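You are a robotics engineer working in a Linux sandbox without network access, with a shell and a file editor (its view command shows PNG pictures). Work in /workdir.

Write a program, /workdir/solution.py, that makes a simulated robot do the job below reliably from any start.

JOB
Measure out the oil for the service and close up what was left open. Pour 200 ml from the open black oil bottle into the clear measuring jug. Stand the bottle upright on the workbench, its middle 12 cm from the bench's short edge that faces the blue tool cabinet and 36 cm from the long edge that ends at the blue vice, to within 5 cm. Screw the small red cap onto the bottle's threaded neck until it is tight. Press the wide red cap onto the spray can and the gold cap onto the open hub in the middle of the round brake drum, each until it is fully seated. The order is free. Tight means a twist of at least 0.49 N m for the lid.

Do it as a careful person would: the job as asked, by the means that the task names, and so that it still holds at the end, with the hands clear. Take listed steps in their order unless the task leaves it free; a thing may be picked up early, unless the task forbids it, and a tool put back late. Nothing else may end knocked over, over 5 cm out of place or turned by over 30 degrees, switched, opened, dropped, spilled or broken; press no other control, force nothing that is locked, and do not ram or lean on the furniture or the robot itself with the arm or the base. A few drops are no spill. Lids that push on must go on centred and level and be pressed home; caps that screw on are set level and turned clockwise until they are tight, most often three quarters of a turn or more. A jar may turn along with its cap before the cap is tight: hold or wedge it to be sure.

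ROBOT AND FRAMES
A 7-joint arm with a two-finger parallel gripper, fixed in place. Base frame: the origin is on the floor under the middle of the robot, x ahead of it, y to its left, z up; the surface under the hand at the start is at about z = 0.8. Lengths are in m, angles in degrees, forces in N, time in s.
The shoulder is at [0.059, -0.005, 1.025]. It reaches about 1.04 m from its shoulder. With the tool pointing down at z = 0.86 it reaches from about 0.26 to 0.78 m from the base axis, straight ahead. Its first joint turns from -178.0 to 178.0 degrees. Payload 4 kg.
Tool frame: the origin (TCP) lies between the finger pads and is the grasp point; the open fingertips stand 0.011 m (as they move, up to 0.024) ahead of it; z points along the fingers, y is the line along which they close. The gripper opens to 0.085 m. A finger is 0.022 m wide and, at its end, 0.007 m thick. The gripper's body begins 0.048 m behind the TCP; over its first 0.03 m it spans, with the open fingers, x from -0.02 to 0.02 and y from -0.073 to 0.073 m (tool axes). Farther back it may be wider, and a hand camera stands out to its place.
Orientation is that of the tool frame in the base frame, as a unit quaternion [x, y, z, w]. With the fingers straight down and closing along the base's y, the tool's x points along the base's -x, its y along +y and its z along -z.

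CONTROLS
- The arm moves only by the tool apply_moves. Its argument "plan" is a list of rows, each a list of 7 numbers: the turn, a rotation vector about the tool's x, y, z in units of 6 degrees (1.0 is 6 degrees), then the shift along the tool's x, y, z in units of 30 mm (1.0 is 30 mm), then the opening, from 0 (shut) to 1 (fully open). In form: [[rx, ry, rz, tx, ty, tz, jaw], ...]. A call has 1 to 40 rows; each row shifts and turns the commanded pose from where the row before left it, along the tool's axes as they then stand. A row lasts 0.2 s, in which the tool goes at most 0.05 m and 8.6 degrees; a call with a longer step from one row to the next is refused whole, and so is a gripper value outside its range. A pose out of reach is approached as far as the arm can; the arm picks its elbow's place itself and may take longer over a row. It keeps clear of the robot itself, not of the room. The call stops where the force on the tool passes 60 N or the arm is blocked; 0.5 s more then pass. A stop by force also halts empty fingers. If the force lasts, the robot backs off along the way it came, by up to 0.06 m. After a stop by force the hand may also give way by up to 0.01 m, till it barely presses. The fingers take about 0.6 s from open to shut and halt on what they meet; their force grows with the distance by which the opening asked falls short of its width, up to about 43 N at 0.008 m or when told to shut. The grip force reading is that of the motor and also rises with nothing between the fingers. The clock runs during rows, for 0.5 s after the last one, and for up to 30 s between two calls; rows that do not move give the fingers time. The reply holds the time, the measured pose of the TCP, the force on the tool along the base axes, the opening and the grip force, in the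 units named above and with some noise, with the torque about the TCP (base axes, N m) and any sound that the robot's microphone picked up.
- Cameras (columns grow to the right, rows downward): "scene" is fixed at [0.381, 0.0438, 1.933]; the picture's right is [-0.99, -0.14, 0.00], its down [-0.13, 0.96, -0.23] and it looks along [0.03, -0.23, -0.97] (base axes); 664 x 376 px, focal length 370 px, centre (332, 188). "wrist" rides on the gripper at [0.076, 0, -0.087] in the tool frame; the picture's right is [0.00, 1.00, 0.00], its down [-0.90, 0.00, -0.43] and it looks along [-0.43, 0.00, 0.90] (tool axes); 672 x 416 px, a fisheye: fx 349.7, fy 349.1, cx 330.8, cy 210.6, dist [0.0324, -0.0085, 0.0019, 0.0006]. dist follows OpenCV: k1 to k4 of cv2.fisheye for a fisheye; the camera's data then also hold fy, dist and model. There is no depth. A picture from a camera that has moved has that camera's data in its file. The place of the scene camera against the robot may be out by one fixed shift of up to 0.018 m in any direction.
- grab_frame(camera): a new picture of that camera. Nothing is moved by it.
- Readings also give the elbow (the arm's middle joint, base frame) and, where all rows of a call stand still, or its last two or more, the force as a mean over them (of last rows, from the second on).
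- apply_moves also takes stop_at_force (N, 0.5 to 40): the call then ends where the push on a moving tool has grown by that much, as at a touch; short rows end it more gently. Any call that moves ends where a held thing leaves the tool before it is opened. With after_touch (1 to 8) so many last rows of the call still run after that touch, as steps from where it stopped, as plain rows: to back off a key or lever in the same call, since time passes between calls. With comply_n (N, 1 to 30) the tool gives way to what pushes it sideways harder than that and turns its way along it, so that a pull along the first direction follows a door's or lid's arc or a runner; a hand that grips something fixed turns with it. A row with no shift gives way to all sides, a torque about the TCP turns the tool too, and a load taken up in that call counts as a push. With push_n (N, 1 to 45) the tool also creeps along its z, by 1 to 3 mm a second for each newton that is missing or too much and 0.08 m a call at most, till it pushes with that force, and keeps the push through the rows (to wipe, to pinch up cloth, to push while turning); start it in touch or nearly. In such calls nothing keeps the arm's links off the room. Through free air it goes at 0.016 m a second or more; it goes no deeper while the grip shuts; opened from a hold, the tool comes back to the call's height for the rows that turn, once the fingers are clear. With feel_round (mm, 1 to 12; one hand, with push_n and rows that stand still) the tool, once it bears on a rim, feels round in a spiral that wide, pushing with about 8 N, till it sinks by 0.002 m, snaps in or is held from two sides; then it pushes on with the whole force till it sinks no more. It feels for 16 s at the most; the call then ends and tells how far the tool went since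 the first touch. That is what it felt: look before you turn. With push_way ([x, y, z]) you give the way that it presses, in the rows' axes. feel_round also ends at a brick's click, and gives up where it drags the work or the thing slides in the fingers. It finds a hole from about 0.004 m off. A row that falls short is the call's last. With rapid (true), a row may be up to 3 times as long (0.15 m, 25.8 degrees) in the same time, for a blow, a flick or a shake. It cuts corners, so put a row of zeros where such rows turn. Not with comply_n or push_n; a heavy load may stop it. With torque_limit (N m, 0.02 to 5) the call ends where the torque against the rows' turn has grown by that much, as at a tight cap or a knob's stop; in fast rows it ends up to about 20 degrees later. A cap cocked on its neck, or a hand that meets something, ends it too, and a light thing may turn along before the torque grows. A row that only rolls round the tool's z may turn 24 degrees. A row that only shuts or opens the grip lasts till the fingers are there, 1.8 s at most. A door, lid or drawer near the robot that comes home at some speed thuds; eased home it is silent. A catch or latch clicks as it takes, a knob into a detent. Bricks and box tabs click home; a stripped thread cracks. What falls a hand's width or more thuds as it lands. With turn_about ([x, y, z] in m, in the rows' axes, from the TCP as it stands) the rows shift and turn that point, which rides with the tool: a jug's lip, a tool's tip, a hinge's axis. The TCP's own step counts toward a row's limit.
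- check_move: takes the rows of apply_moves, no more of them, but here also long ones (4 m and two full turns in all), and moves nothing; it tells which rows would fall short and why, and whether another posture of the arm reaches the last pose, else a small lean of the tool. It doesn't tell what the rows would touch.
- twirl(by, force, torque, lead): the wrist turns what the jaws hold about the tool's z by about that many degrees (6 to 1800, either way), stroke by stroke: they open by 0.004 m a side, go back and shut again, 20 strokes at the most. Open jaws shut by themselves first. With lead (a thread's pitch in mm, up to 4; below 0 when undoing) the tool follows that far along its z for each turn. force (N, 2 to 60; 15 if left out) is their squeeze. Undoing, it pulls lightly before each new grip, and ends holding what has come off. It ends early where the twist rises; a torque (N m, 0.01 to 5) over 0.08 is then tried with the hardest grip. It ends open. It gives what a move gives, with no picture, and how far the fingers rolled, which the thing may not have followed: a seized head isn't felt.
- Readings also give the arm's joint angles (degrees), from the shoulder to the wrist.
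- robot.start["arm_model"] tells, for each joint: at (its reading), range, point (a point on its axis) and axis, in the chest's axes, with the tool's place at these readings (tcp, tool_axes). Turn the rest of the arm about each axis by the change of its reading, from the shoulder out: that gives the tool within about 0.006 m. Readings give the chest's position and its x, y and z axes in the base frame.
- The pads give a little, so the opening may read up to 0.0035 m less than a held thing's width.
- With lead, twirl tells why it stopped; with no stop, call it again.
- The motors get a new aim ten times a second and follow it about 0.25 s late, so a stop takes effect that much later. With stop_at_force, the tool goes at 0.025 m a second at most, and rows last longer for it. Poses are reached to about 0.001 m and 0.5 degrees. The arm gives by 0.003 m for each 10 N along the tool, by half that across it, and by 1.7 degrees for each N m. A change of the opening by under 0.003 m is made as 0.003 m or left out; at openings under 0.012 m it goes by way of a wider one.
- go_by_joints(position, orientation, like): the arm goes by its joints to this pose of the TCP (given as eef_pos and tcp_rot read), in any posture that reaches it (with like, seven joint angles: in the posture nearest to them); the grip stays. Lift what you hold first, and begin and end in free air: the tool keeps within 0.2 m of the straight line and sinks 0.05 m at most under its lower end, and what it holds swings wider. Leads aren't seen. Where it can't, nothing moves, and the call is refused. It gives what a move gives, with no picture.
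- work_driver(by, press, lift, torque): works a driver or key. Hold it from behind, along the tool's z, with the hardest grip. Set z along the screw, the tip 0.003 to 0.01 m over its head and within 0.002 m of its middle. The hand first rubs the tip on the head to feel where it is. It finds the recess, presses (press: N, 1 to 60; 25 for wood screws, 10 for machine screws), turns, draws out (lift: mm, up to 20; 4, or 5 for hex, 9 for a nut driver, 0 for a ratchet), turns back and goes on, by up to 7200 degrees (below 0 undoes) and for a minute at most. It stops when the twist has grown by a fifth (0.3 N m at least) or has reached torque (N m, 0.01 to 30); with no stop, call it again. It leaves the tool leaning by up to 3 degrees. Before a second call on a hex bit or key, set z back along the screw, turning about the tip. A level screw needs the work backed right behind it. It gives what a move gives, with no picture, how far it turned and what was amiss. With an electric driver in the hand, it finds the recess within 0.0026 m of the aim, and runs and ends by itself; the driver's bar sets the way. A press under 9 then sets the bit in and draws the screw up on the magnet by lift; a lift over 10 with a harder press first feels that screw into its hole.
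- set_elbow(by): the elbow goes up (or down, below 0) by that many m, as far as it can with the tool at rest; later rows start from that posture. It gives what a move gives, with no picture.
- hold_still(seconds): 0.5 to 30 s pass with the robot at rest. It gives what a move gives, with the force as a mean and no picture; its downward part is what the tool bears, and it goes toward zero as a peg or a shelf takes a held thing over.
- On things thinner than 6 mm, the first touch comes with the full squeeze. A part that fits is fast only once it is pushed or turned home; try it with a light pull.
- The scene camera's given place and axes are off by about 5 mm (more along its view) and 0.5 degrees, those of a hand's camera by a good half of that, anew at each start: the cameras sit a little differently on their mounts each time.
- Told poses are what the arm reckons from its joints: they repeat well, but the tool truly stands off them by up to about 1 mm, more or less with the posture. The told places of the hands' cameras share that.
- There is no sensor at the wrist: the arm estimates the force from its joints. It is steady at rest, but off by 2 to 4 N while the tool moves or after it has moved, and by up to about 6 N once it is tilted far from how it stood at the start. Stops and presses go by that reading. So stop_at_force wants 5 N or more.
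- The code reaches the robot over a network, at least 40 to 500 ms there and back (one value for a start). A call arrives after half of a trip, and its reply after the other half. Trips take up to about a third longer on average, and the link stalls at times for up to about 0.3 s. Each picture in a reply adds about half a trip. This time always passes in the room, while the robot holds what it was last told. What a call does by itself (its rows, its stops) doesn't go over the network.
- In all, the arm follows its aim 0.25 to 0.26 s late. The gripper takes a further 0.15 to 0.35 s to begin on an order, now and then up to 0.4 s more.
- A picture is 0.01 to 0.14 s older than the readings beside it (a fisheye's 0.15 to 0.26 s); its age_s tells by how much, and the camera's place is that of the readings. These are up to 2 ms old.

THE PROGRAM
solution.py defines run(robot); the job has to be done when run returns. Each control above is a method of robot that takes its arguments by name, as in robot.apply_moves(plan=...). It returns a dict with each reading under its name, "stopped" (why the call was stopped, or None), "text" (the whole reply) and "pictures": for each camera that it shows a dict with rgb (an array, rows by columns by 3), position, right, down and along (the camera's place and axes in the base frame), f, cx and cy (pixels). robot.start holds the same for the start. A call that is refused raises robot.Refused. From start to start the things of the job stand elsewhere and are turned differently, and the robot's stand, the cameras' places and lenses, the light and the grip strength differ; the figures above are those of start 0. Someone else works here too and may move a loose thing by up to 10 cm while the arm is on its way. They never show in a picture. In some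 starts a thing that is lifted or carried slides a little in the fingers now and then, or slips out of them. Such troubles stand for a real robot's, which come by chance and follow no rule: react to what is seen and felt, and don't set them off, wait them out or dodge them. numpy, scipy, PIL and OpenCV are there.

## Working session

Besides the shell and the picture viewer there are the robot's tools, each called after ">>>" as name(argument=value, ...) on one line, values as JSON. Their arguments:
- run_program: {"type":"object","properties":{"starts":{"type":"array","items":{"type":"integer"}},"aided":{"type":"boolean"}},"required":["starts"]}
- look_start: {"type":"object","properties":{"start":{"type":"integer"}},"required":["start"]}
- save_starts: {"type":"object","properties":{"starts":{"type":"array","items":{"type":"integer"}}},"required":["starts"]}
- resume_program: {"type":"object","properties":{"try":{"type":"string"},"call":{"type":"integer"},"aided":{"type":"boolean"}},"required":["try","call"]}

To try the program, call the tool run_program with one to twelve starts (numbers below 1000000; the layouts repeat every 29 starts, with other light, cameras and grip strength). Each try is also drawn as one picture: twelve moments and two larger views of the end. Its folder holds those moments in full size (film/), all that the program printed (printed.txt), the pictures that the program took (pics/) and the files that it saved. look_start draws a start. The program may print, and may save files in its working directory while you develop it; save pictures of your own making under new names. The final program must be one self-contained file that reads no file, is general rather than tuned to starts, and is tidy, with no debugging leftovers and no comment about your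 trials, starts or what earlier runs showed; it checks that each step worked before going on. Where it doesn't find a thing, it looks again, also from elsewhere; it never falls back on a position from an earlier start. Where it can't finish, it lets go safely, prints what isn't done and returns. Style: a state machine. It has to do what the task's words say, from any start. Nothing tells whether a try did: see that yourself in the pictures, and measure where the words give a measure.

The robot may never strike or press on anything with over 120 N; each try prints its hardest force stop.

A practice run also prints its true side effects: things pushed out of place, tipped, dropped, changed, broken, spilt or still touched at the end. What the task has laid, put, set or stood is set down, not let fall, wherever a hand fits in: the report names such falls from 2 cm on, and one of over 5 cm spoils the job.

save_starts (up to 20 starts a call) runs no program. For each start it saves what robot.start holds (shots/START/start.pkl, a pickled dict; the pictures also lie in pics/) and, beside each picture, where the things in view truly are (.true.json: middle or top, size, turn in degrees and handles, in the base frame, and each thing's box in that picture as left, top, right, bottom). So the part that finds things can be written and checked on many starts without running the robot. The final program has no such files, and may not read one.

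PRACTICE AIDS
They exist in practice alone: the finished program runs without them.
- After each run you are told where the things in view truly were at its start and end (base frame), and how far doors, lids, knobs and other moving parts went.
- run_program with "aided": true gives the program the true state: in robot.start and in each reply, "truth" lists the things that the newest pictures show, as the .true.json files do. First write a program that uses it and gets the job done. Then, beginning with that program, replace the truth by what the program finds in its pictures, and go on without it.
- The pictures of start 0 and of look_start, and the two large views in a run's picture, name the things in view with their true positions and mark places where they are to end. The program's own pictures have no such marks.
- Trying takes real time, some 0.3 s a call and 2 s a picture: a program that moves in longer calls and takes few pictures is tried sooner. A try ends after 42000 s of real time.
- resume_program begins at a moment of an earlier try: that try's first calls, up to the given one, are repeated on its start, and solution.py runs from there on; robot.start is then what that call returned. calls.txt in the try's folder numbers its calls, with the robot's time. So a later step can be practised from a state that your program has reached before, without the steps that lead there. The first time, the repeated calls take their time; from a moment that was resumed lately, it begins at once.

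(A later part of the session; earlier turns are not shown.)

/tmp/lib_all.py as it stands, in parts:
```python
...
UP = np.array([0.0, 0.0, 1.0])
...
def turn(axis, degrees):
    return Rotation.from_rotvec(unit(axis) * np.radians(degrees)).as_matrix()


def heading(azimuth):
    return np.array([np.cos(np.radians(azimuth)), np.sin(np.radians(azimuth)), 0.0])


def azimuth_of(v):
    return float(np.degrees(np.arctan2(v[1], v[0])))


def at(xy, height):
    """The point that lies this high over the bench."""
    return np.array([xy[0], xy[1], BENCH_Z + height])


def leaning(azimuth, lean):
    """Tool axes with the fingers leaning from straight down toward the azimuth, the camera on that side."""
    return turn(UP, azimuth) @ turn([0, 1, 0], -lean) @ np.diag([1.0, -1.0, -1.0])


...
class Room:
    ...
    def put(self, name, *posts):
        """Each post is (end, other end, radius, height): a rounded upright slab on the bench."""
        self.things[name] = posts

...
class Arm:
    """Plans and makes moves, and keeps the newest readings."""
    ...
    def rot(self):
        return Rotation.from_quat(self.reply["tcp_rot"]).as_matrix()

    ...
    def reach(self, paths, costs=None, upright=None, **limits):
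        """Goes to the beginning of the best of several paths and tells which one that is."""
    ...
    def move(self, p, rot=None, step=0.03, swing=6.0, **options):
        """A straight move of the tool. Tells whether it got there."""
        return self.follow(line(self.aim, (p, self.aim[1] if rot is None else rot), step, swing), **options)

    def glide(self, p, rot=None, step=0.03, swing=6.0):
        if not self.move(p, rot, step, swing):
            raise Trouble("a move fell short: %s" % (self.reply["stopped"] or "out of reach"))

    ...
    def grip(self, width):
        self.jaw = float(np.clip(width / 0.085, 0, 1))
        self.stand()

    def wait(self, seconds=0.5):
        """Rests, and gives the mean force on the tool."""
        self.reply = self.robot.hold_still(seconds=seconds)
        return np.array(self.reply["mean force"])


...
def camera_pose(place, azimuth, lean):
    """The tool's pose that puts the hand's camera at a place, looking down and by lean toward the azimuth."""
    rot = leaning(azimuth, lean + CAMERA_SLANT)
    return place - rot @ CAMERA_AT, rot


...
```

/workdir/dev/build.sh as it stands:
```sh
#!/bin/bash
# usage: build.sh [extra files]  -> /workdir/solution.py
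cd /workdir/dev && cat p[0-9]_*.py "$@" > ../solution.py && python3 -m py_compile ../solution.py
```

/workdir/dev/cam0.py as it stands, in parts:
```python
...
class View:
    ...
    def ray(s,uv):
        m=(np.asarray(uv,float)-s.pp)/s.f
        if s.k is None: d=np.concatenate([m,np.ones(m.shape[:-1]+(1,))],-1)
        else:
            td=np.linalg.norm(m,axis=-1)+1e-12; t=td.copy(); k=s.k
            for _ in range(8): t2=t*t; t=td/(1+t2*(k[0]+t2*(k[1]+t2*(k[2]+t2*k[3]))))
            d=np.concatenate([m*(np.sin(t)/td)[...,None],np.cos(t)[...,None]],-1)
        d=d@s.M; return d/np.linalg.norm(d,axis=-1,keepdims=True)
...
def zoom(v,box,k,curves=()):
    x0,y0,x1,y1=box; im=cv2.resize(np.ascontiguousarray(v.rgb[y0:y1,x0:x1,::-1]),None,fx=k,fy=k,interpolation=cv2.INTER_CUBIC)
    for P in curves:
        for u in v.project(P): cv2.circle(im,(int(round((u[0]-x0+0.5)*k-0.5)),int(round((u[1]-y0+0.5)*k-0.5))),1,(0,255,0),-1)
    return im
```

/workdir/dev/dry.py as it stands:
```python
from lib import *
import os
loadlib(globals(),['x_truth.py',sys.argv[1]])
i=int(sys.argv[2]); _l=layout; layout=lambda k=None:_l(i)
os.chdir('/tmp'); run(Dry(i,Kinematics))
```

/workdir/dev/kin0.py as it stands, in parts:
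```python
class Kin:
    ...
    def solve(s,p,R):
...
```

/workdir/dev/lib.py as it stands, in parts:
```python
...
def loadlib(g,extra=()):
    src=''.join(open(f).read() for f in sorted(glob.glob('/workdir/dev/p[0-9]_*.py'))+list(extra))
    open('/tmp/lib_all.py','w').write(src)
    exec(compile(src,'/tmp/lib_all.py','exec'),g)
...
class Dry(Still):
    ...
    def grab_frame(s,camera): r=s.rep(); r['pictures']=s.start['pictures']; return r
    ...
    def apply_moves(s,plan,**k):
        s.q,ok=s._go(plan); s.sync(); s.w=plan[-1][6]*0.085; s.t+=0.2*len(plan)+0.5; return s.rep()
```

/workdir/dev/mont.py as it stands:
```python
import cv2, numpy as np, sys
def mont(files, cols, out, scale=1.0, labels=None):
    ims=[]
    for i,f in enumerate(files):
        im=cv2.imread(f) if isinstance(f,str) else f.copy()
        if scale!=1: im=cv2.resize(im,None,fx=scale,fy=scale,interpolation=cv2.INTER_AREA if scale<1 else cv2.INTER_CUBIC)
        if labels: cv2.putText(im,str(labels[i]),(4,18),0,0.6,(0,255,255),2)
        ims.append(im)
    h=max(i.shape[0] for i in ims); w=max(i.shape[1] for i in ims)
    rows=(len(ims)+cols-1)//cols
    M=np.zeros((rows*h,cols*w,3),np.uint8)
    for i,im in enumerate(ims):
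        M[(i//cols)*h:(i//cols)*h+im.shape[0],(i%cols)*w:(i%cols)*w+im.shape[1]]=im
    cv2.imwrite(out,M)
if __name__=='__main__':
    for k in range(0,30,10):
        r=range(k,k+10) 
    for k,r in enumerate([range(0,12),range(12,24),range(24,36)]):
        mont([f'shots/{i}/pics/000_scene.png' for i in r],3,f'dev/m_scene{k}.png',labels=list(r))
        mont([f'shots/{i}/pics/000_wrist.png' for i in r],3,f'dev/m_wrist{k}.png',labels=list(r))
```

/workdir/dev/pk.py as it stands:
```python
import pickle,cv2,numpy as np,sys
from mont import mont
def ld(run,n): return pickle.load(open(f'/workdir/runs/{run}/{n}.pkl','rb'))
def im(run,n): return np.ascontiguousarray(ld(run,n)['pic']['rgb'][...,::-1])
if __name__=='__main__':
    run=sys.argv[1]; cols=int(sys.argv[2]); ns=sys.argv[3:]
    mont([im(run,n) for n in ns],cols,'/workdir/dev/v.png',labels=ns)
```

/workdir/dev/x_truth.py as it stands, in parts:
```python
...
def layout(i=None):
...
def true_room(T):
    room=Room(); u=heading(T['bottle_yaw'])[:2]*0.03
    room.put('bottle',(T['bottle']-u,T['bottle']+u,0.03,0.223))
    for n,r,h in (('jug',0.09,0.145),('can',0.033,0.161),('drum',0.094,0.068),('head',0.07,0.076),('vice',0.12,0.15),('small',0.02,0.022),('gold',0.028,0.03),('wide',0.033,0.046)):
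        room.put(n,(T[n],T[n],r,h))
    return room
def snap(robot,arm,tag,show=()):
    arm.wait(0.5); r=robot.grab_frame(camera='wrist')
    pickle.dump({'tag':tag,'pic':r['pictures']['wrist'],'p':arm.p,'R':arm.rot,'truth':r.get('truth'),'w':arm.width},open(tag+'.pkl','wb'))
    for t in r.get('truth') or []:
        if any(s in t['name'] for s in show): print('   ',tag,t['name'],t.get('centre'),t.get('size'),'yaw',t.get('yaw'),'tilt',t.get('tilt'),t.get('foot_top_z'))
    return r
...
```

```bash
cd /workdir/; cat $(ls -d runs/* | tail -1)/printed.txt | head -c 1200
```

```text
{'mot': ([0.358, 0.278, 0.911], 128.0, 0), 'lid': ([0.358, 0.278, 1.016], 12.0, 0)}
grip t115.6 [0.3585, 0.2788, 1.0312] F [2.13, 0.7, 0.48] T [-0.03, 0.28, 0.08] w 0.0396 27.0 None 
{'mot': ([0.358, 0.278, 0.912], 128.0, 0), 'lid': ([0.358, 0.278, 1.016], 12.0, 0)}
push t119.6 [0.3579, 0.2807, 1.0143] F [0.86, -3.65, 35.15] T [-0.17, 0.54, 0.14] w 0.0393 26.9 None 
0 [0.3574, 0.2818, 1.0122] 98.6 F [-0.5, -2.95, 41.81] Tz 0.52 0.49 None [] [([0.358, 0.279, 0.911], 127.0, 0), ([0.358, 0.279, 1.016], 10.0, 0)]
1 [0.3578, 0.2823, 1.0104] 91.8 F [-2.4, -1.46, 43.03] Tz 0.74 0.71 None [] [([0.358, 0.279, 0.911], 125.0, 0), ([0.358, 0.279, 1.016], 9.0, 0)]
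2 [0.358, 0.2832, 1.0097] 84.4 F [-1.41, -0.4, 43.48] Tz 0.45 0.44 None [] [([0.358, 0.279, 0.911], 125.0, 0), ([0.358, 0.279, 1.016], 8.0, 0)]
3 [0.3585, 0.2835, 1.0093] 77.2 F [1.53, 0.8, 42.93] Tz 0.78 0.74 None [] [([0.358, 0.279, 0.911], 122.0, 0), ([0.358, 0.279, 1.016], 6.0, 0)]
4 [0.3589, 0.2836, 1.0095] 70.1 F [0.41, 0.79, 43.68] Tz 0.61 0.6 None [] [([0.357, 0.279, 0.911], 116.0, 0), ([0.357, 0.279, 1.016], -1.0, 0)]
5 [0.3592, 0.2832, 1.0095] 62.9 F [0.55, 0.03, 44.81] Tz 0.58 0.58 None [] [([0.357, 0.279, 0.911], 109.0, 0)
```

```bash
cd /workdir/dev
cat > exp11.py <<'EOF'
def run(robot):
    T=layout(); room=true_room(T); arm=Arm(robot,room); B=T['B']; y=T['yaw']
    room.put('vice',(B(.2,.43),B(.4,.43),0.07,0.13))
    for tag,tgt,azs,dist,lean in (('v_top',B(.27,.40),range(0,360,30),0.36,0),('v_side',B(.25,.40),[y+90+k for k in (0,-10,10,20,-20)],0.30,45),('v_back',B(.24,.43),[y+k for k in (0,10,20,30,40,50)],0.30,40),('v_top2',B(.24,.36),range(0,360,30),0.24,0),('v_far',B(.25,.44),[y-90+k for k in (0,-10,10,20,-20,30,-30)],0.3,45)):
        c=at(tgt,0.03)
        try:
            arm.reach([[camera_pose(c-dist*np.sin(np.radians(lean))*heading(a)+dist*np.cos(np.radians(lean))*UP,a,lean)] for a in azs],least=0.01); snap(robot,arm,tag)
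        except Trouble as e: print(tag,e)
EOF
python3 dry.py exp11.py 1; python3 dry.py exp11.py 6; echo; python3 dry.py exp11.py 17; ./build.sh x_truth.py exp11.py; python3 - <<'EOF'
from lib import *
loadlib(globals(),['x_truth.py'])
for i in range(29):
    T=layout(i); o=T['B'](0,0); R=turn(UP,-T['yaw'])[:2,:2]
    f=lambda p:np.round(R@(p-o),2)
    print(i,'robot',f(np.zeros(2)),'bottle',f(T['bottle']),round((T['bottle_yaw']-T['yaw'])%360),'jug',f(T['jug']),round((T['jug_yaw']-T['yaw'])%360),'can',f(T['can']),'drum',f(T['drum']))
EOF
```

```text
v_back no way found for the arm
v_side no way found for the arm

v_side no way found for the arm
v_back no way found for the arm
0 robot [0.55 0.23] bottle [ 0.28 -0.06] 270 jug [ 0.05 -0.09] 194 can [-0.15  0.06] drum [-0.22  0.39]
1 robot [0.55 0.63] bottle [ 0.27 -0.1 ] 135 jug [ 0.05 -0.08] 8 can [0.06 0.07] drum [-0.14  0.42]
2 robot [0.6  0.38] bottle [0.29 0.13] 267 jug [ 0.21 -0.09] 163 can [-0.02 -0.11] drum [-0.21  0.36]
3 robot [0.6  0.38] bottle [ 0.28 -0.04] 82 jug [ 0.04 -0.01] 100 can [-0.16  0.06] drum [-0.18  0.42]
4 robot [0.55 0.33] bottle [0.2  0.05] 353 jug [ 0.18 -0.11] 347 can [-0.16  0.02] drum [-0.17  0.41]
5 robot [0.55 0.33] bottle [0.17 0.09] 359 jug [ 0.17 -0.1 ] 192 can [-0.06  0.16] drum [-0.21  0.43]
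6 robot [0.55 0.23] bottle [0.29 0.16] 267 jug [ 0.07 -0.02] 267 can [-0.09  0.07] drum [-0.25  0.44]
7 robot [0.6  0.28] bottle [ 0.29 -0.01] 86 jug [ 0.01 -0.06] 302 can [-0.19  0.02] drum [-0.2   0.39]
8 robot [0.55 0.63] bottle [0.06 0.05] 3 jug [ 0.18 -0.09] 180 can [-0.08 -0.02] drum [-0.22  0.42]
9 robot [0.65 0.33] bottle [ 0.27 -0.05] 97 jug [ 0.07 -0.06] 90 can [-0.07  0.14] drum [-0.2   0.35]
10 robot [0.65 0.23] bottle [ 0.23 -0.1 ] 93 jug [0.05 0.01] 0 can [-0.08  0.03] drum [-0.15  0.35]
11 robot [0.6  0.18] bottle [0.2  0.06] 358 jug [ 0.04 -0.06] 97 can [-0.09  0.22] drum [-0.25  0.4 ]
12 robot [0.65 0.33] bottle [ 0.2  -0.05] 95 jug [0.02 0.05] 260 can [-0.16  0.08] drum [-0.23  0.32]
13 robot [0.7  0.18] bottle [0.25 0.07] 269 jug [ 0.05 -0.06] 231 can [-0.16  0.06] drum [-0.18  0.36]
14 robot [0.6  0.28] bottle [0.27 0.03] 354 jug [0.07 0.  ] 278 can [-0.18 -0.03] drum [-0.22  0.43]
15 robot [0.65 0.43] bottle [0.23 0.06] 87 jug [ 0.05 -0.06] 301 can [-0.09  0.16] drum [-0.2   0.44]
16 robot [0.55 0.63] bottle [ 0.28 -0.09] 89 jug [ 0.12 -0.  ] 82 can [-0.07  0.1 ] drum [-0.21  0.37]
17 robot [0.55 0.63] bottle [0.3 0.1] 270 jug [-0.   -0.06] 271 can [-0.01  0.08] drum [-0.18  0.37]
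18 robot [0.6  0.08] bottle [ 0.3  -0.06] 266 jug [ 0.09 -0.  ] 263 can [-0.19  0.  ] drum [-0.15  0.34]
19 robot [0.6  0.18] bottle [ 0.26 -0.11] 88 jug [0.06 0.04] 4 can [-0.13 -0.01] drum [-0.2   0.38]
20 robot [0.55 0.63] bottle [ 0.18 -0.08] 1 jug [0.08 0.04] 180 can [-0.09  0.03] drum [-0.16  0.39]
21 robot [0.6  0.38] bottle [0.23 0.02] 0 jug [ 0.06 -0.07] 241 can [-0.09  0.15] drum [-0.22  0.33]
22 robot [0.6  0.38] bottle [0.18 0.  ] 268 jug [ 0.02 -0.05] 95 can [-0.13 -0.  ] drum [-0.2   0.46]
23 robot [0.65 0.43] bottle [0.28 0.11] 353 jug [ 0.25 -0.02] 255 can [0.02 0.06] drum [-0.16  0.43]
24 robot [0.6  0.38] bottle [ 0.23 -0.07] 187 jug [ 0.03 -0.05] 347 can [-0.2  -0.02] drum [-0.12  0.38]
25 robot [0.65 0.53] bottle [ 0.26 -0.06] 273 jug [ 0.13 -0.03] 279 can [-0.08  0.06] drum [-0.17  0.38]
26 robot [0.6  0.18] bottle [0.02 0.1 ] 182 jug [ 0.05 -0.04] 257 can [-0.16 -0.01] drum [-0.21  0.41]
27 robot [0.65 0.43] bottle [ 0.24 -0.05] 2 jug [0.07 0.02] 283 can [-0.15  0.  ] drum [-0.2   0.42]
28 robot [0.6  0.38] bottle [ 0.27 -0.07] 275 jug [ 0.02 -0.03] 326 can [-0.18  0.05] drum [-0.23  0.44]
```

>>> run_program(starts=[33], aided=true)

```text
start 33: the program ran to its end; ended at 35 s after 22 calls; force stops 0; side effects: none; picture: runs/020_start33/film.png
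truly, at the start (base frame, m): motor oil bottle middle [0.354, 0.281, 0.911], turned 173.0 degrees; measuring jug middle [0.357, 0.444, 0.872], turned 167.0 degrees; workbench top top [0.55, 0.33, 0.8], turned 180.0 degrees; penetrating oil can middle [0.715, 0.306, 0.881], turned 126.0 degrees; brake drum middle [0.718, -0.076, 0.834], turned 61.0 degrees; vice jaw middle [0.24, -0.1, 0.87], slid to -0.0 (shut 0.0, open 0.08); vice screw bar middle [0.165, -0.1, 0.846], turned to -0.0 degrees (shut 0.0, open 200.0); lid middle [0.43, 0.01, 0.811], turned 180.0 degrees; grease cap middle [0.53, -0.11, 0.815], turned 180.0 degrees; spark plug middle [0.49, 0.12, 0.843], turned -166.0 degrees; wheel nut middle [0.67, -0.09, 0.856], turned 61.0 degrees; mower cylinder head middle [0.49, 0.12, 0.818], turned -166.0 degrees
truly, at the end (base frame, m): motor oil bottle middle [0.354, 0.281, 0.911], turned 173.0 degrees; measuring jug middle [0.357, 0.444, 0.872], turned 167.0 degrees; workbench top top [0.55, 0.33, 0.8], turned 180.0 degrees; penetrating oil can middle [0.715, 0.306, 0.881], turned 126.0 degrees; brake drum middle [0.718, -0.076, 0.834], turned 61.0 degrees; vice jaw middle [0.24, -0.1, 0.87], slid to -0.0 (shut 0.0, open 0.08); vice screw bar middle [0.165, -0.1, 0.846], turned to -0.0 degrees (shut 0.0, open 200.0); lid middle [0.43, 0.01, 0.811], turned 180.0 degrees; grease cap middle [0.53, -0.11, 0.815], turned 180.0 degrees
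truly, parts that move: vice jaw slides from 0 (shut) to 80 (open) mm: -0 at the start, -0 to -0 on the way, -0 at the end; vice screw bar turns from 0 (shut) to 200 (open) degrees: -0 at the start, -0 to -0 on the way, -0 at the end; first side latch turns from 0 (shut) to 80 (open) degrees: 55 at the start, 55 to 55 on the way, 55 at the end
```

```bash
cd /workdir/dev; R=$(ls ../runs | tail -1); python3 pk.py $R 2 $(cd ../runs/$R; ls v_*.pkl | sed 's/.pkl//')
```

```text
(no output)
```

View /workdir/dev/v.png

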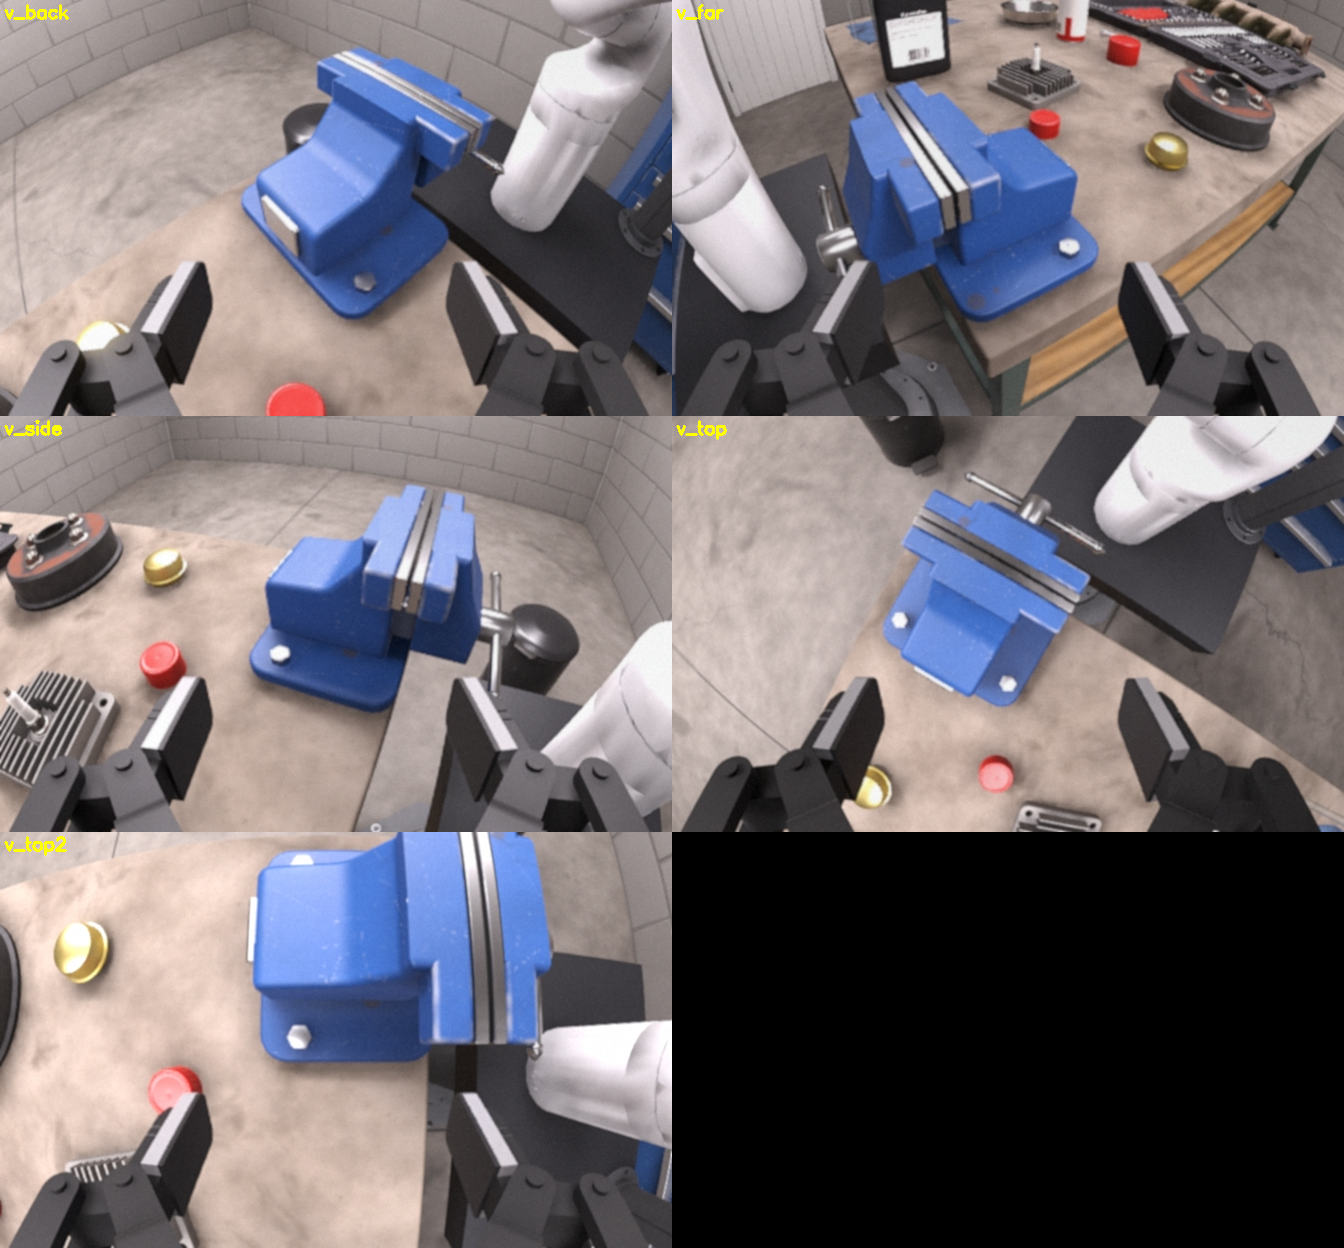

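```bash
cd /workdir/dev; cat > t2.py <<'EOF'
from lib import *
loadlib(globals(),['x_truth.py'])
from cam0 import View as V0
from pk import ld
from mont import mont
T=layout(4); B=T['B']; o=B(0,0); R=turn(UP,T['yaw'])
vs={n:V0(ld('020_start33',n)['pic']) for n in ('v_back','v_far','v_side','v_top','v_top2')}
def tri(obs):
    A=np.zeros((3,3)); b=np.zeros(3)
    for n,uv in obs.items():
        d=vs[n].ray(np.array(uv,float)); M=np.eye(3)-np.outer(d,d); A+=M; b+=M@vs[n].c
    return np.round(R.T@(np.linalg.solve(A,b)-at(o,0)),4)
print('bolt',tri({'v_back':(365,283),'v_side':(280,653-416),'v_top':(1008-672,684-416),'v_top2':(299,1037-832)}))
ims=[]
def box(x0,x1,y0,y1,z0,z1):
    P=[]
    for z in (z0,z1):
        c=[(x0,y0,z),(x1,y0,z),(x1,y1,z),(x0,y1,z)]
        for a,b in zip(c,c[1:]+c[:1]): P+=list(np.linspace(a,b,30))
    return np.array(P)@R.T+at(o,0)
from cam0 import zoom
cur=[box(.205,.32,.36,.50,0,0.012),box(.21,.26,.395,.465,0.065,0.065),box(.29,.36,.3675,.4925,0.13,0.13)]
ims=[zoom(vs['v_back'],(200,30,520,330),2,cur),zoom(vs['v_side'],(220,50,540,350),2,cur),zoom(vs['v_top2'],(230,0,570,260),2,cur),zoom(vs['v_top'],(180,40,500,310),2,cur)]
mont(ims,2,'v.png')
EOF
python3 t2.py
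```

```text
bolt [0.2181 0.3641 0.0205]
```

View /workdir/dev/v.png

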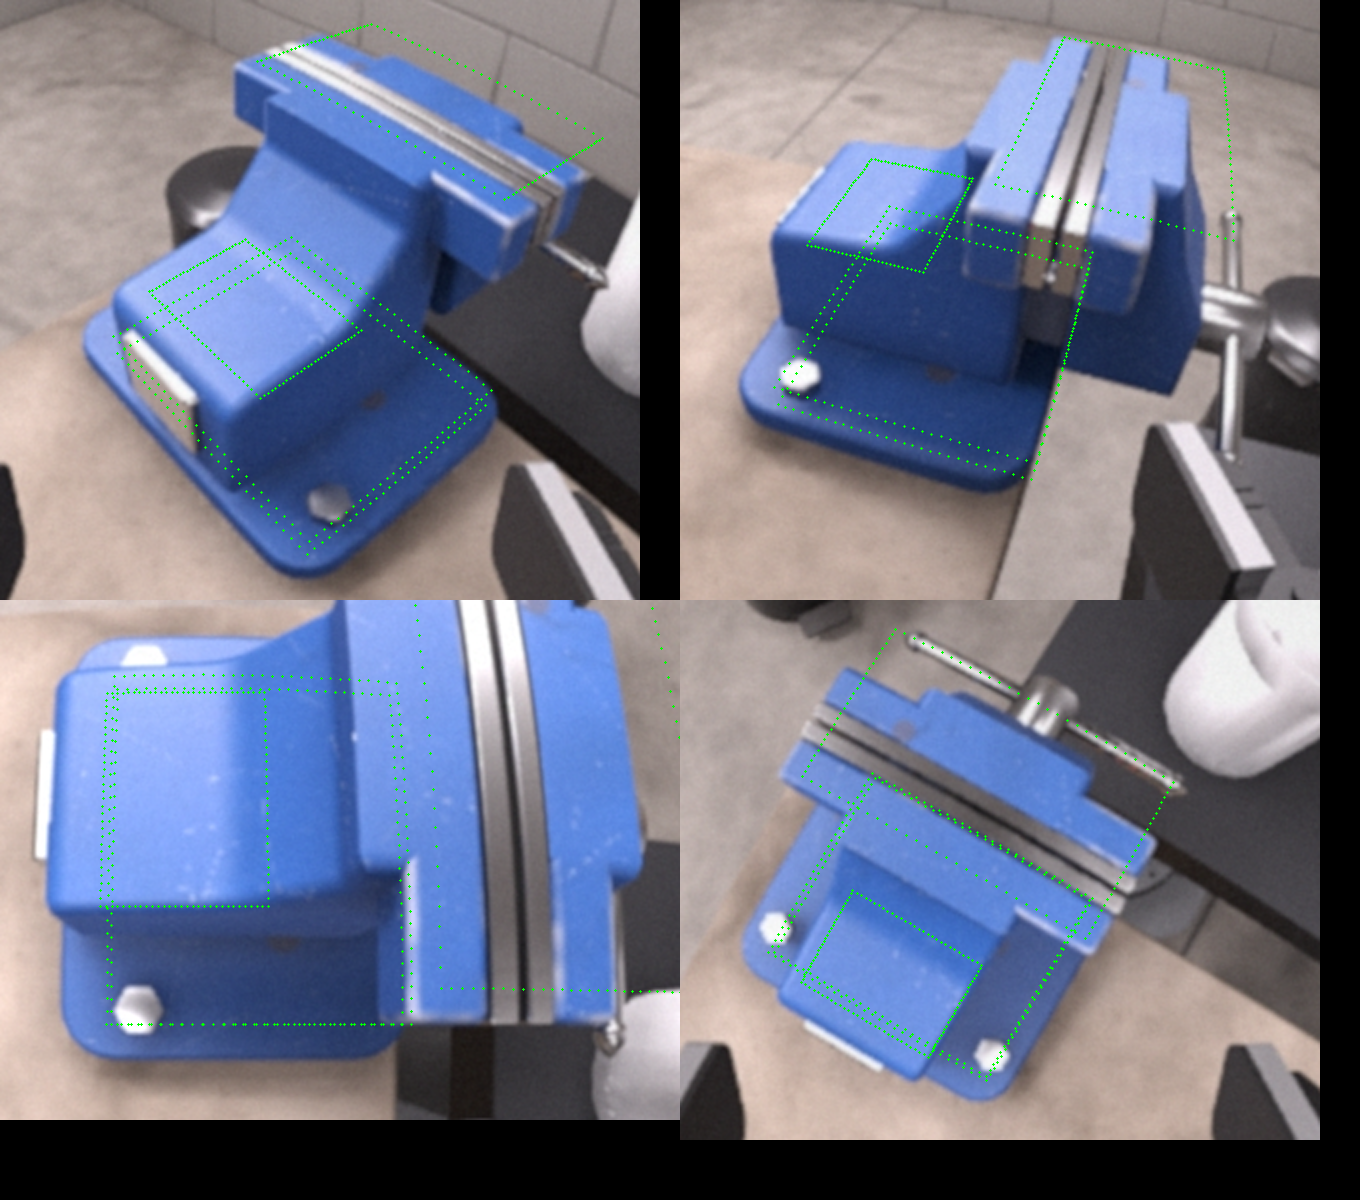

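```bash
cd /workdir/dev; cat > exp12.py <<'EOF'
def run(robot):
    T=layout(33); room=true_room(T); arm=Arm(robot,room); B=T['B']; Rb=turn(UP,T['yaw']); o0=at(B(0,0),0)
    def tr():
        r=robot.grab_frame(camera='wrist'); o={}
        for t in r['truth']:
            if 'bottle' in t['name'] or (t['name']=='lid' and t['size'][0]<0.05): o[t['name'][:3]]=(t['centre'],t['yaw'],t['tilt'])
        return o
    def brief(o): return [(np.round(Rb.T@(v[0]-o0),3).tolist(),v[1],v[2]) for k,v in sorted(o.items())]
    arm.grip(0.06); arm.aim=arm.pose; o=tr(); print(o)
    arm.move(arm.p+0.05*UP)
    arm.reply=robot.apply_moves(plan=[[0,0,-3,0,0,0,arm.jaw]]*10); arm.aim=arm.pose
    c=np.array(o['lid'][0]); by=o['mot'][1]; R=leaning(by-90,0)
    arm.move(c+0.06*UP,R); arm.move(c+0.014*UP,R,0.01); arm.grip(0); arm.wait(0.5); print(arm.reply['joint angles'])
    h=0.23; dy=(T['yaw']+90-by+90)%180-90; R=turn(UP,dy)@R
    arm.glide(c+0.03*UP,step=0.01)
    for xy in ((0.2,0.2),(0.14,0.35),(0.145,0.395)): arm.glide(at(B(*xy),h+0.016),R,0.02)
    arm.move(at(B(0.155,0.395),h+0.002),R,0.004); print('near',brief(tr()),arm.reply['joint angles'])
    for x in (0.159,0.162,0.165):
        arm.move(at(B(x,0.395),h+0.002),R,0.002); print(x,np.round(Rb.T@(arm.p-o0),4),Rb.T@arm.wait(0.5),brief(tr()))
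    arm.move(at(B(0.163,0.395),h-0.006),R,0.002); print('pushed',Rb.T@arm.wait(0.5),arm.reply['torque'])
    for k in range(14):
        arm.reply=robot.apply_moves(plan=[[0,0,0.3,0,0,0,0]]*3); s=arm.reply['stopped']; t=arm.reply['text']; tq=arm.reply['torque'][2]
        f=arm.wait(0.5); print(k,np.round(Rb.T@(arm.p-o0),3),round(azimuth_of(arm.rot[:,0])),'F',np.round(Rb.T@f),'T',arm.reply['torque'],s or '',[l for l in t.split('\n') if 'heard' in l] or '',brief(tr()))
    arm.grip(0.06); arm.wait(0.5); print(arm.reply['torque'],brief(tr()))
EOF
./build.sh x_truth.py exp12.py
```

```text
(no output)
```

>>> resume_program(try="018_start33", call=68, aided=true)

```text
start 33: the program ran to its end; ended at 171 s after 70 calls; force stops 0; side effects: motor oil/cap is still touched; picture: runs/021_start33/film.png
truly, at the start (base frame, m): motor oil bottle middle [0.354, 0.281, 0.911], turned 173.0 degrees; measuring jug middle [0.357, 0.444, 0.872], turned 167.0 degrees; workbench top top [0.55, 0.33, 0.8], turned 180.0 degrees; penetrating oil can middle [0.715, 0.306, 0.881], turned 126.0 degrees; brake drum middle [0.718, -0.076, 0.834], turned 61.0 degrees; vice jaw middle [0.24, -0.1, 0.87], slid to -0.0 (shut 0.0, open 0.08); vice screw bar middle [0.165, -0.1, 0.846], turned to -0.0 degrees (shut 0.0, open 200.0); lid middle [0.43, 0.01, 0.811], turned 180.0 degrees; grease cap middle [0.53, -0.11, 0.815], turned 180.0 degrees; spark plug middle [0.49, 0.12, 0.843], turned -166.0 degrees; wheel nut middle [0.67, -0.09, 0.856], turned 61.0 degrees; mower cylinder head middle [0.49, 0.12, 0.818], turned -166.0 degrees
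truly, at the end (base frame, m): motor oil bottle middle [0.412, -0.085, 0.914], turned 29.0 degrees; measuring jug middle [0.357, 0.444, 0.872], turned 167.0 degrees; workbench top top [0.55, 0.33, 0.8], turned 180.0 degrees; penetrating oil can middle [0.715, 0.306, 0.881], turned 126.0 degrees; brake drum middle [0.718, -0.076, 0.834], turned 61.0 degrees; lid middle [0.398, -0.066, 1.015], turned -92.0 degrees; vice jaw middle [0.24, -0.1, 0.87], slid to 0.0 (shut 0.0, open 0.08); grease cap middle [0.53, -0.11, 0.815], turned 180.0 degrees; spark plug middle [0.49, 0.12, 0.843], turned -166.0 degrees; vice screw bar middle [0.165, -0.1, 0.846], turned to 0.0 degrees (shut 0.0, open 200.0); mower cylinder head middle [0.49, 0.12, 0.818], turned -166.0 degrees; wheel nut middle [0.67, -0.09, 0.856], turned 61.0 degrees; wheel nut middle [0.704, -0.028, 0.856], turned 61.0 degrees; wheel nut middle [0.732, -0.124, 0.856], turned 61.0 degrees; wheel nut middle [0.766, -0.062, 0.856], turned 61.0 degrees
truly, parts that move: vice jaw slides from 0 (shut) to 80 (open) mm: -0 at the start, -0 to -0 on the way, 0 at the end; vice screw bar turns from 0 (shut) to 200 (open) degrees: -0 at the start, -0 to -0 on the way, 0 at the end
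, 0.115], 90.0, 0)] [-56.7, 11.3, -54.0, 101.3, 10.0, 72.2, 0.1]
0.159 [0.1581 0.3959 0.2339] [-1.04 -0.63 -7.9 ] [([0.158, 0.396, 0.219], -26.0, 0), ([0.157, 0.396, 0.115], 90.0, 0)]
0.162 [0.1612 0.3959 0.2336] [-1.1  -0.73 -7.79] [([0.161, 0.396, 0.218], -26.0, 0), ([0.161, 0.396, 0.114], 90.0, 0)]
0.165 [0.1641 0.396  0.2339] [-2.83 -0.8  -8.47] [([0.164, 0.396, 0.218], -26.0, 1), ([0.162, 0.396, 0.114], 90.0, 1)]
pushed [-6.24569868e-17  5.10000000e-01  5.54000000e+00] [0.02, 0.17, 0.04]
0 [0.16  0.397 0.231] -5 F [-3.  1.  6.] T [0.02, 0.24, 0.42]   [([0.16, 0.397, 0.216], -31.0, 0), ([0.16, 0.397, 0.112], 86.0, 0)]
1 [0.159 0.396 0.231] -10 F [-3.  1.  5.] T [-0.05, 0.0, 0.36]   [([0.159, 0.396, 0.216], -36.0, 1), ([0.158, 0.397, 0.112], 82.0, 1)]
2 [0.159 0.396 0.231] -15 F [-4.  2.  5.] T [-0.04, -0.38, 0.37]   [([0.159, 0.396, 0.216], -41.0, 1), ([0.157, 0.397, 0.112], 77.0, 1)]
3 [0.159 0.396 0.231] -21 F [-5.  1.  4.] T [-0.33, -0.35, 0.22]   [([0.158, 0.397, 0.216], -47.0, 2), ([0.155, 0.398, 0.112], 71.0, 2)]
4 [0.159 0.396 0.232] -26 F [-3.  2.  4.] T [0.08, -0.57, 0.27]   [([0.159, 0.396, 0.216], -51.0, 3), ([0.154, 0.398, 0.112], 66.0, 3)]
5 [0.158 0.396 0.232] -32 F [-4.  0.  4.] T [-0.06, -0.57, 0.3]   [([0.158, 0.396, 0.217], -56.0, 4), ([0.152, 0.399, 0.113], 61.0, 4)]
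6 [0.158 0.395 0.232] -37 F [-6. -2.  6.] T [-0.1, -0.58, 0.42]   [([0.157, 0.396, 0.217], -61.0, 5), ([0.15, 0.4, 0.113], 58.0, 5)]
7 [0.157 0.395 0.232] -42 F [-6. -2.  7.] T [0.01, -0.69, 0.37]   [([0.157, 0.395, 0.217], -67.0, 6), ([0.148, 0.401, 0.113], 54.0, 6)]
8 [0.158 0.394 0.232] -48 F [-7. -1.  5.] T [0.26, -0.49, 0.5]   [([0.157, 0.395, 0.217], -72.0, 7), ([0.146, 0.404, 0.113], 49.0, 8)]
9 [0.158 0.395 0.231] -53 F [-7. -2.  3.] T [0.08, -0.8, 0.43]   [([0.157, 0.396, 0.216], -77.0, 9), ([0.144, 0.406, 0.114], 44.0, 9)]
10 [0.157 0.395 0.231] -58 F [-8. -2.  3.] T [0.06, -0.73, 0.39]   [([0.157, 0.396, 0.216], -82.0, 10), ([0.143, 0.409, 0.114], 39.0, 11)]
11 [0.156 0.394 0.231] -64 F [-9. -1.  2.] T [0.21, -0.96, 0.4]   [([0.156, 0.396, 0.216], -87.0, 12), ([0.141, 0.411, 0.114], 34.0, 12)]
12 [0.155 0.395 0.231] -70 F [-10.  -2.   3.] T [0.12, -1.0, 0.41]   [([0.155, 0.396, 0.216], -93.0, 13), ([0.14, 0.415, 0.114], 29.0, 13)]
13 [0.155 0.395 0.231] -74 F [-10.  -2.   2.] T [0.15, -1.13, 0.41]   [([0.155, 0.397, 0.215], -97.0, 14), ([0.139, 0.417, 0.114], 24.0, 14)]
[0.04, 0.04, 0.09] [([0.152, 0.396, 0.215], -92.0, 13), ([0.138, 0.415, 0.114], 29.0, 13)]
```

```bash
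cd /workdir/; cat $(ls -d runs/* | tail -1)/printed.txt | head -c 1200
```

```text
{'mot': ([0.358, 0.278, 0.911], 128.0, 0), 'lid': ([0.358, 0.278, 1.016], 12.0, 0)}
[0.2, 27.2, -64.6, 90.7, 24.9, 78.3, -29.7]
near [([0.155, 0.396, 0.219], -26.0, 0), ([0.154, 0.397, 0.115], 90.0, 0)] [-56.7, 11.3, -54.0, 101.3, 10.0, 72.2, 0.1]
0.159 [0.1581 0.3959 0.2339] [-1.04 -0.63 -7.9 ] [([0.158, 0.396, 0.219], -26.0, 0), ([0.157, 0.396, 0.115], 90.0, 0)]
0.162 [0.1612 0.3959 0.2336] [-1.1  -0.73 -7.79] [([0.161, 0.396, 0.218], -26.0, 0), ([0.161, 0.396, 0.114], 90.0, 0)]
0.165 [0.1641 0.396  0.2339] [-2.83 -0.8  -8.47] [([0.164, 0.396, 0.218], -26.0, 1), ([0.162, 0.396, 0.114], 90.0, 1)]
pushed [-6.24569868e-17  5.10000000e-01  5.54000000e+00] [0.02, 0.17, 0.04]
0 [0.16  0.397 0.231] -5 F [-3.  1.  6.] T [0.02, 0.24, 0.42]   [([0.16, 0.397, 0.216], -31.0, 0), ([0.16, 0.397, 0.112], 86.0, 0)]
1 [0.159 0.396 0.231] -10 F [-3.  1.  5.] T [-0.05, 0.0, 0.36]   [([0.159, 0.396, 0.216], -36.0, 1), ([0.158, 0.397, 0.112], 82.0, 1)]
2 [0.159 0.396 0.231] -15 F [-4.  2.  5.] T [-0.04, -0.38, 0.37]   [([0.159, 0.396, 0.216], -41.0, 1), ([0.157, 0.397, 0.112], 77.0, 1)]
3 [0.159 0.396 0.231] -21 F [-5.  1.  4.] T [-0.33, -0.35, 0.22]   [([0.158, 0.397, 0.216], -47.0, 2), ([0.155, 0.3
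```

```bash
cd /workdir/dev; sed -i 's/R=leaning(by-90,0)/R=leaning(by,0)/; s/h-0.006),R,0.002/h-0.009),R,0.002/; s/for x in (0.159,0.162,0.165)/for x in (0.164,)/; s/range(14)/range(12)/; s/\[\[0,0,0.3,0,0,0,0\]\]\*3/[[0,0,0.25,0,0,0,0]]*2/' exp12.py; ./build.sh x_truth.py exp12.py
```

```text
(no output)
```

>>> resume_program(try="018_start33", call=68, aided=true)

```text
start 33: the program ran to its end; ended at 162 s after 58 calls; force stops 0; side effects: none; picture: runs/022_start33/film.png
truly, at the start (base frame, m): motor oil bottle middle [0.354, 0.281, 0.911], turned 173.0 degrees; measuring jug middle [0.357, 0.444, 0.872], turned 167.0 degrees; workbench top top [0.55, 0.33, 0.8], turned 180.0 degrees; penetrating oil can middle [0.715, 0.306, 0.881], turned 126.0 degrees; brake drum middle [0.718, -0.076, 0.834], turned 61.0 degrees; vice jaw middle [0.24, -0.1, 0.87], slid to -0.0 (shut 0.0, open 0.08); vice screw bar middle [0.165, -0.1, 0.846], turned to -0.0 degrees (shut 0.0, open 200.0); lid middle [0.43, 0.01, 0.811], turned 180.0 degrees; grease cap middle [0.53, -0.11, 0.815], turned 180.0 degrees; spark plug middle [0.49, 0.12, 0.843], turned -166.0 degrees; wheel nut middle [0.67, -0.09, 0.856], turned 61.0 degrees; mower cylinder head middle [0.49, 0.12, 0.818], turned -166.0 degrees
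truly, at the end (base frame, m): motor oil bottle middle [0.399, -0.069, 0.911], turned 73.0 degrees; measuring jug middle [0.357, 0.444, 0.872], turned 167.0 degrees; workbench top top [0.55, 0.33, 0.8], turned 180.0 degrees; penetrating oil can middle [0.715, 0.306, 0.881], turned 126.0 degrees; brake drum middle [0.718, -0.076, 0.834], turned 61.0 degrees; lid middle [0.399, -0.069, 1.016], turned -50.0 degrees; vice jaw middle [0.24, -0.1, 0.87], slid to 0.0 (shut 0.0, open 0.08); grease cap middle [0.53, -0.11, 0.815], turned 180.0 degrees; spark plug middle [0.49, 0.12, 0.843], turned -166.0 degrees; vice screw bar middle [0.165, -0.1, 0.846], turned to 0.0 degrees (shut 0.0, open 200.0); mower cylinder head middle [0.49, 0.12, 0.818], turned -166.0 degrees; wheel nut middle [0.67, -0.09, 0.856], turned 61.0 degrees; wheel nut middle [0.704, -0.028, 0.856], turned 61.0 degrees; wheel nut middle [0.732, -0.124, 0.856], turned 61.0 degrees; wheel nut middle [0.766, -0.062, 0.856], turned 61.0 degrees
truly, parts that move: vice jaw slides from 0 (shut) to 80 (open) mm: -0 at the start, -0 to -0 on the way, 0 at the end; vice screw bar turns from 0 (shut) to 200 (open) degrees: -0 at the start, -0 to -0 on the way, 0 at the end
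{'mot': ([0.358, 0.278, 0.911], 128.0, 0), 'lid': ([0.358, 0.278, 1.016], 12.0, 0)}
[-5.1, 41.9, -89.3, 91.1, 42.2, 88.6, 42.6]
near [([0.158, 0.395, 0.217], -26.0, 0), ([0.157, 0.394, 0.113], 91.0, 0)] [-67.0, 46.3, -105.9, 101.8, 44.0, 92.9, 47.5]
0.164 [0.1647 0.3954 0.232 ] [-3.69 -1.09 -6.9 ] [([0.165, 0.395, 0.217], -26.0, 1), ([0.163, 0.394, 0.113], 91.0, 1)]
pushed [-2.49 -1.44 16.27] [-0.03, 0.13, 0.05]
0 [0.162 0.394 0.231] 87 F [-4. -0. 16.] T [-0.17, 0.03, 0.19]   [([0.163, 0.394, 0.216], -29.0, 1), ([0.162, 0.394, 0.112], 88.0, 1)]
1 [0.162 0.394 0.23 ] 85 F [-5.  2. 15.] T [0.09, 0.05, 0.52]   [([0.163, 0.394, 0.216], -31.0, 1), ([0.162, 0.394, 0.112], 88.0, 1)]
2 [0.161 0.395 0.23 ] 82 F [-6.  1. 15.] T [-0.08, -0.17, 0.49]   [([0.162, 0.395, 0.216], -33.0, 1), ([0.161, 0.395, 0.112], 87.0, 1)]
3 [0.161 0.395 0.23 ] 79 F [-7.  2. 14.] T [0.24, -0.02, 0.6]   [([0.162, 0.395, 0.216], -36.0, 1), ([0.16, 0.395, 0.112], 85.0, 1)]
4 [0.161 0.395 0.23 ] 76 F [-7.  2. 16.] T [-0.03, -0.2, 0.74]   [([0.161, 0.395, 0.216], -38.0, 1), ([0.16, 0.396, 0.112], 84.0, 1)]
5 [0.161 0.395 0.23 ] 73 F [-7.  2. 16.] T [-0.04, -0.19, 0.71]   [([0.161, 0.395, 0.216], -40.0, 1), ([0.16, 0.396, 0.112], 83.0, 1)]
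6 [0.16  0.395 0.23 ] 70 F [-8.  3. 17.] T [-0.11, -0.32, 0.64]   [([0.161, 0.396, 0.216], -42.0, 1), ([0.159, 0.396, 0.112], 81.0, 1)]
7 [0.16  0.396 0.23 ] 66 F [-8.  3. 16.] T [-0.28, -0.31, 0.65]   [([0.16, 0.396, 0.216], -44.0, 1), ([0.158, 0.397, 0.112], 79.0, 1)]
8 [0.16  0.395 0.23 ] 64 F [-8.  0. 16.] T [-0.41, -0.34, 0.56]   [([0.161, 0.396, 0.216], -46.0, 2), ([0.157, 0.397, 0.112], 77.0, 2)]
9 [0.16  0.395 0.23 ] 61 F [-7.  1. 16.] T [-0.31, -0.55, 0.46]   [([0.161, 0.396, 0.216], -47.0, 2), ([0.157, 0.397, 0.112], 76.0, 2)]
10 [0.159 0.395 0.23 ] 58 F [-8.  1. 16.] T [-0.28, -0.38, 0.42]   [([0.16, 0.396, 0.216], -49.0, 2), ([0.156, 0.397, 0.112], 74.0, 2)]
11 [0.159 0.395 0.23 ] 55 F [-8.  2. 15.] T [-0.3, -0.64, 0.44]   [([0.16, 0.396, 0.216], -50.0, 2), ([0.156, 0.398, 0.112], 73.0, 2)]
[-0.13, -0.02, -0.04] [([0.151, 0.399, 0.216], -50.0, 0), ([0.151, 0.399, 0.111], 73.0, 0)]
```

```bash
cd /workdir/; cat $(ls -d runs/* | tail -1)/printed.txt | head -c 700
```

```text
{'mot': ([0.358, 0.278, 0.911], 128.0, 0), 'lid': ([0.358, 0.278, 1.016], 12.0, 0)}
[-5.1, 41.9, -89.3, 91.1, 42.2, 88.6, 42.6]
near [([0.158, 0.395, 0.217], -26.0, 0), ([0.157, 0.394, 0.113], 91.0, 0)] [-67.0, 46.3, -105.9, 101.8, 44.0, 92.9, 47.5]
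0.164 [0.1647 0.3954 0.232 ] [-3.69 -1.09 -6.9 ] [([0.165, 0.395, 0.217], -26.0, 1), ([0.163, 0.394, 0.113], 91.0, 1)]
pushed [-2.49 -1.44 16.27] [-0.03, 0.13, 0.05]
0 [0.162 0.394 0.231] 87 F [-4. -0. 16.] T [-0.17, 0.03, 0.19]   [([0.163, 0.394, 0.216], -29.0, 1), ([0.162, 0.394, 0.112], 88.0, 1)]
1 [0.162 0.394 0.23 ] 85 F [-5.  2. 15.] T [0.09, 0.05, 0.52]   [([0.163, 0.394, 0.216], -31.0, 1), ([0.162, 0.394, 0.112], 88.0, 1)]
2 [0.161 0.395 
```

```bash
cd /workdir/dev
cat > exp13.py <<'EOF'
def run(robot):
    T=layout(); room=true_room(T); arm=Arm(robot,room)
    R=leaning(20,70)@turn(UP,-80); p=np.array([0.62,0.2,1.12])
    arm.reach([[(p,R)]])
    def show(tag):
        f=[arm.wait(0.5) for k in range(2)]; print(tag,f[0],f[1],arm.reply['torque'],arm.reply['joint angles'])
    show('start')
    for d in (-1,-1,-2,-2,-3,5,-5):
        arm.move(p,arm.aim[1]@turn(UP,d)); show('roll %d'%d)
    R=arm.aim[1]
    for k in range(4):
        arm.move(p+0.04*UP,R); arm.move(p,R); show('again')
    print([arm.wait(1.0)[2] for k in range(12)])
    print([round(robot.apply_moves(plan=[[0,0,0,0,0,0,1]]*3)['mean force'][2],2) for k in range(6)])
EOF
./build.sh x_truth.py exp13.py; python3 dry.py exp13.py 33 | head -2
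```

```text
start [0 0 0] [0 0 0] [0, 0, 0] [19.56210666542777, 9.951576390219408, 0.5926029056640136, 122.7910740368137, 2.5988023281925035, -22.75700317790369, 77.85970527374516]
roll -1 [0 0 0] [0 0 0] [0, 0, 0] [19.66122960578811, 9.948486763492562, 0.7066097538344916, 122.79412961541014, 2.6481518639912442, -22.757835943353843, 78.80022209928579]
```

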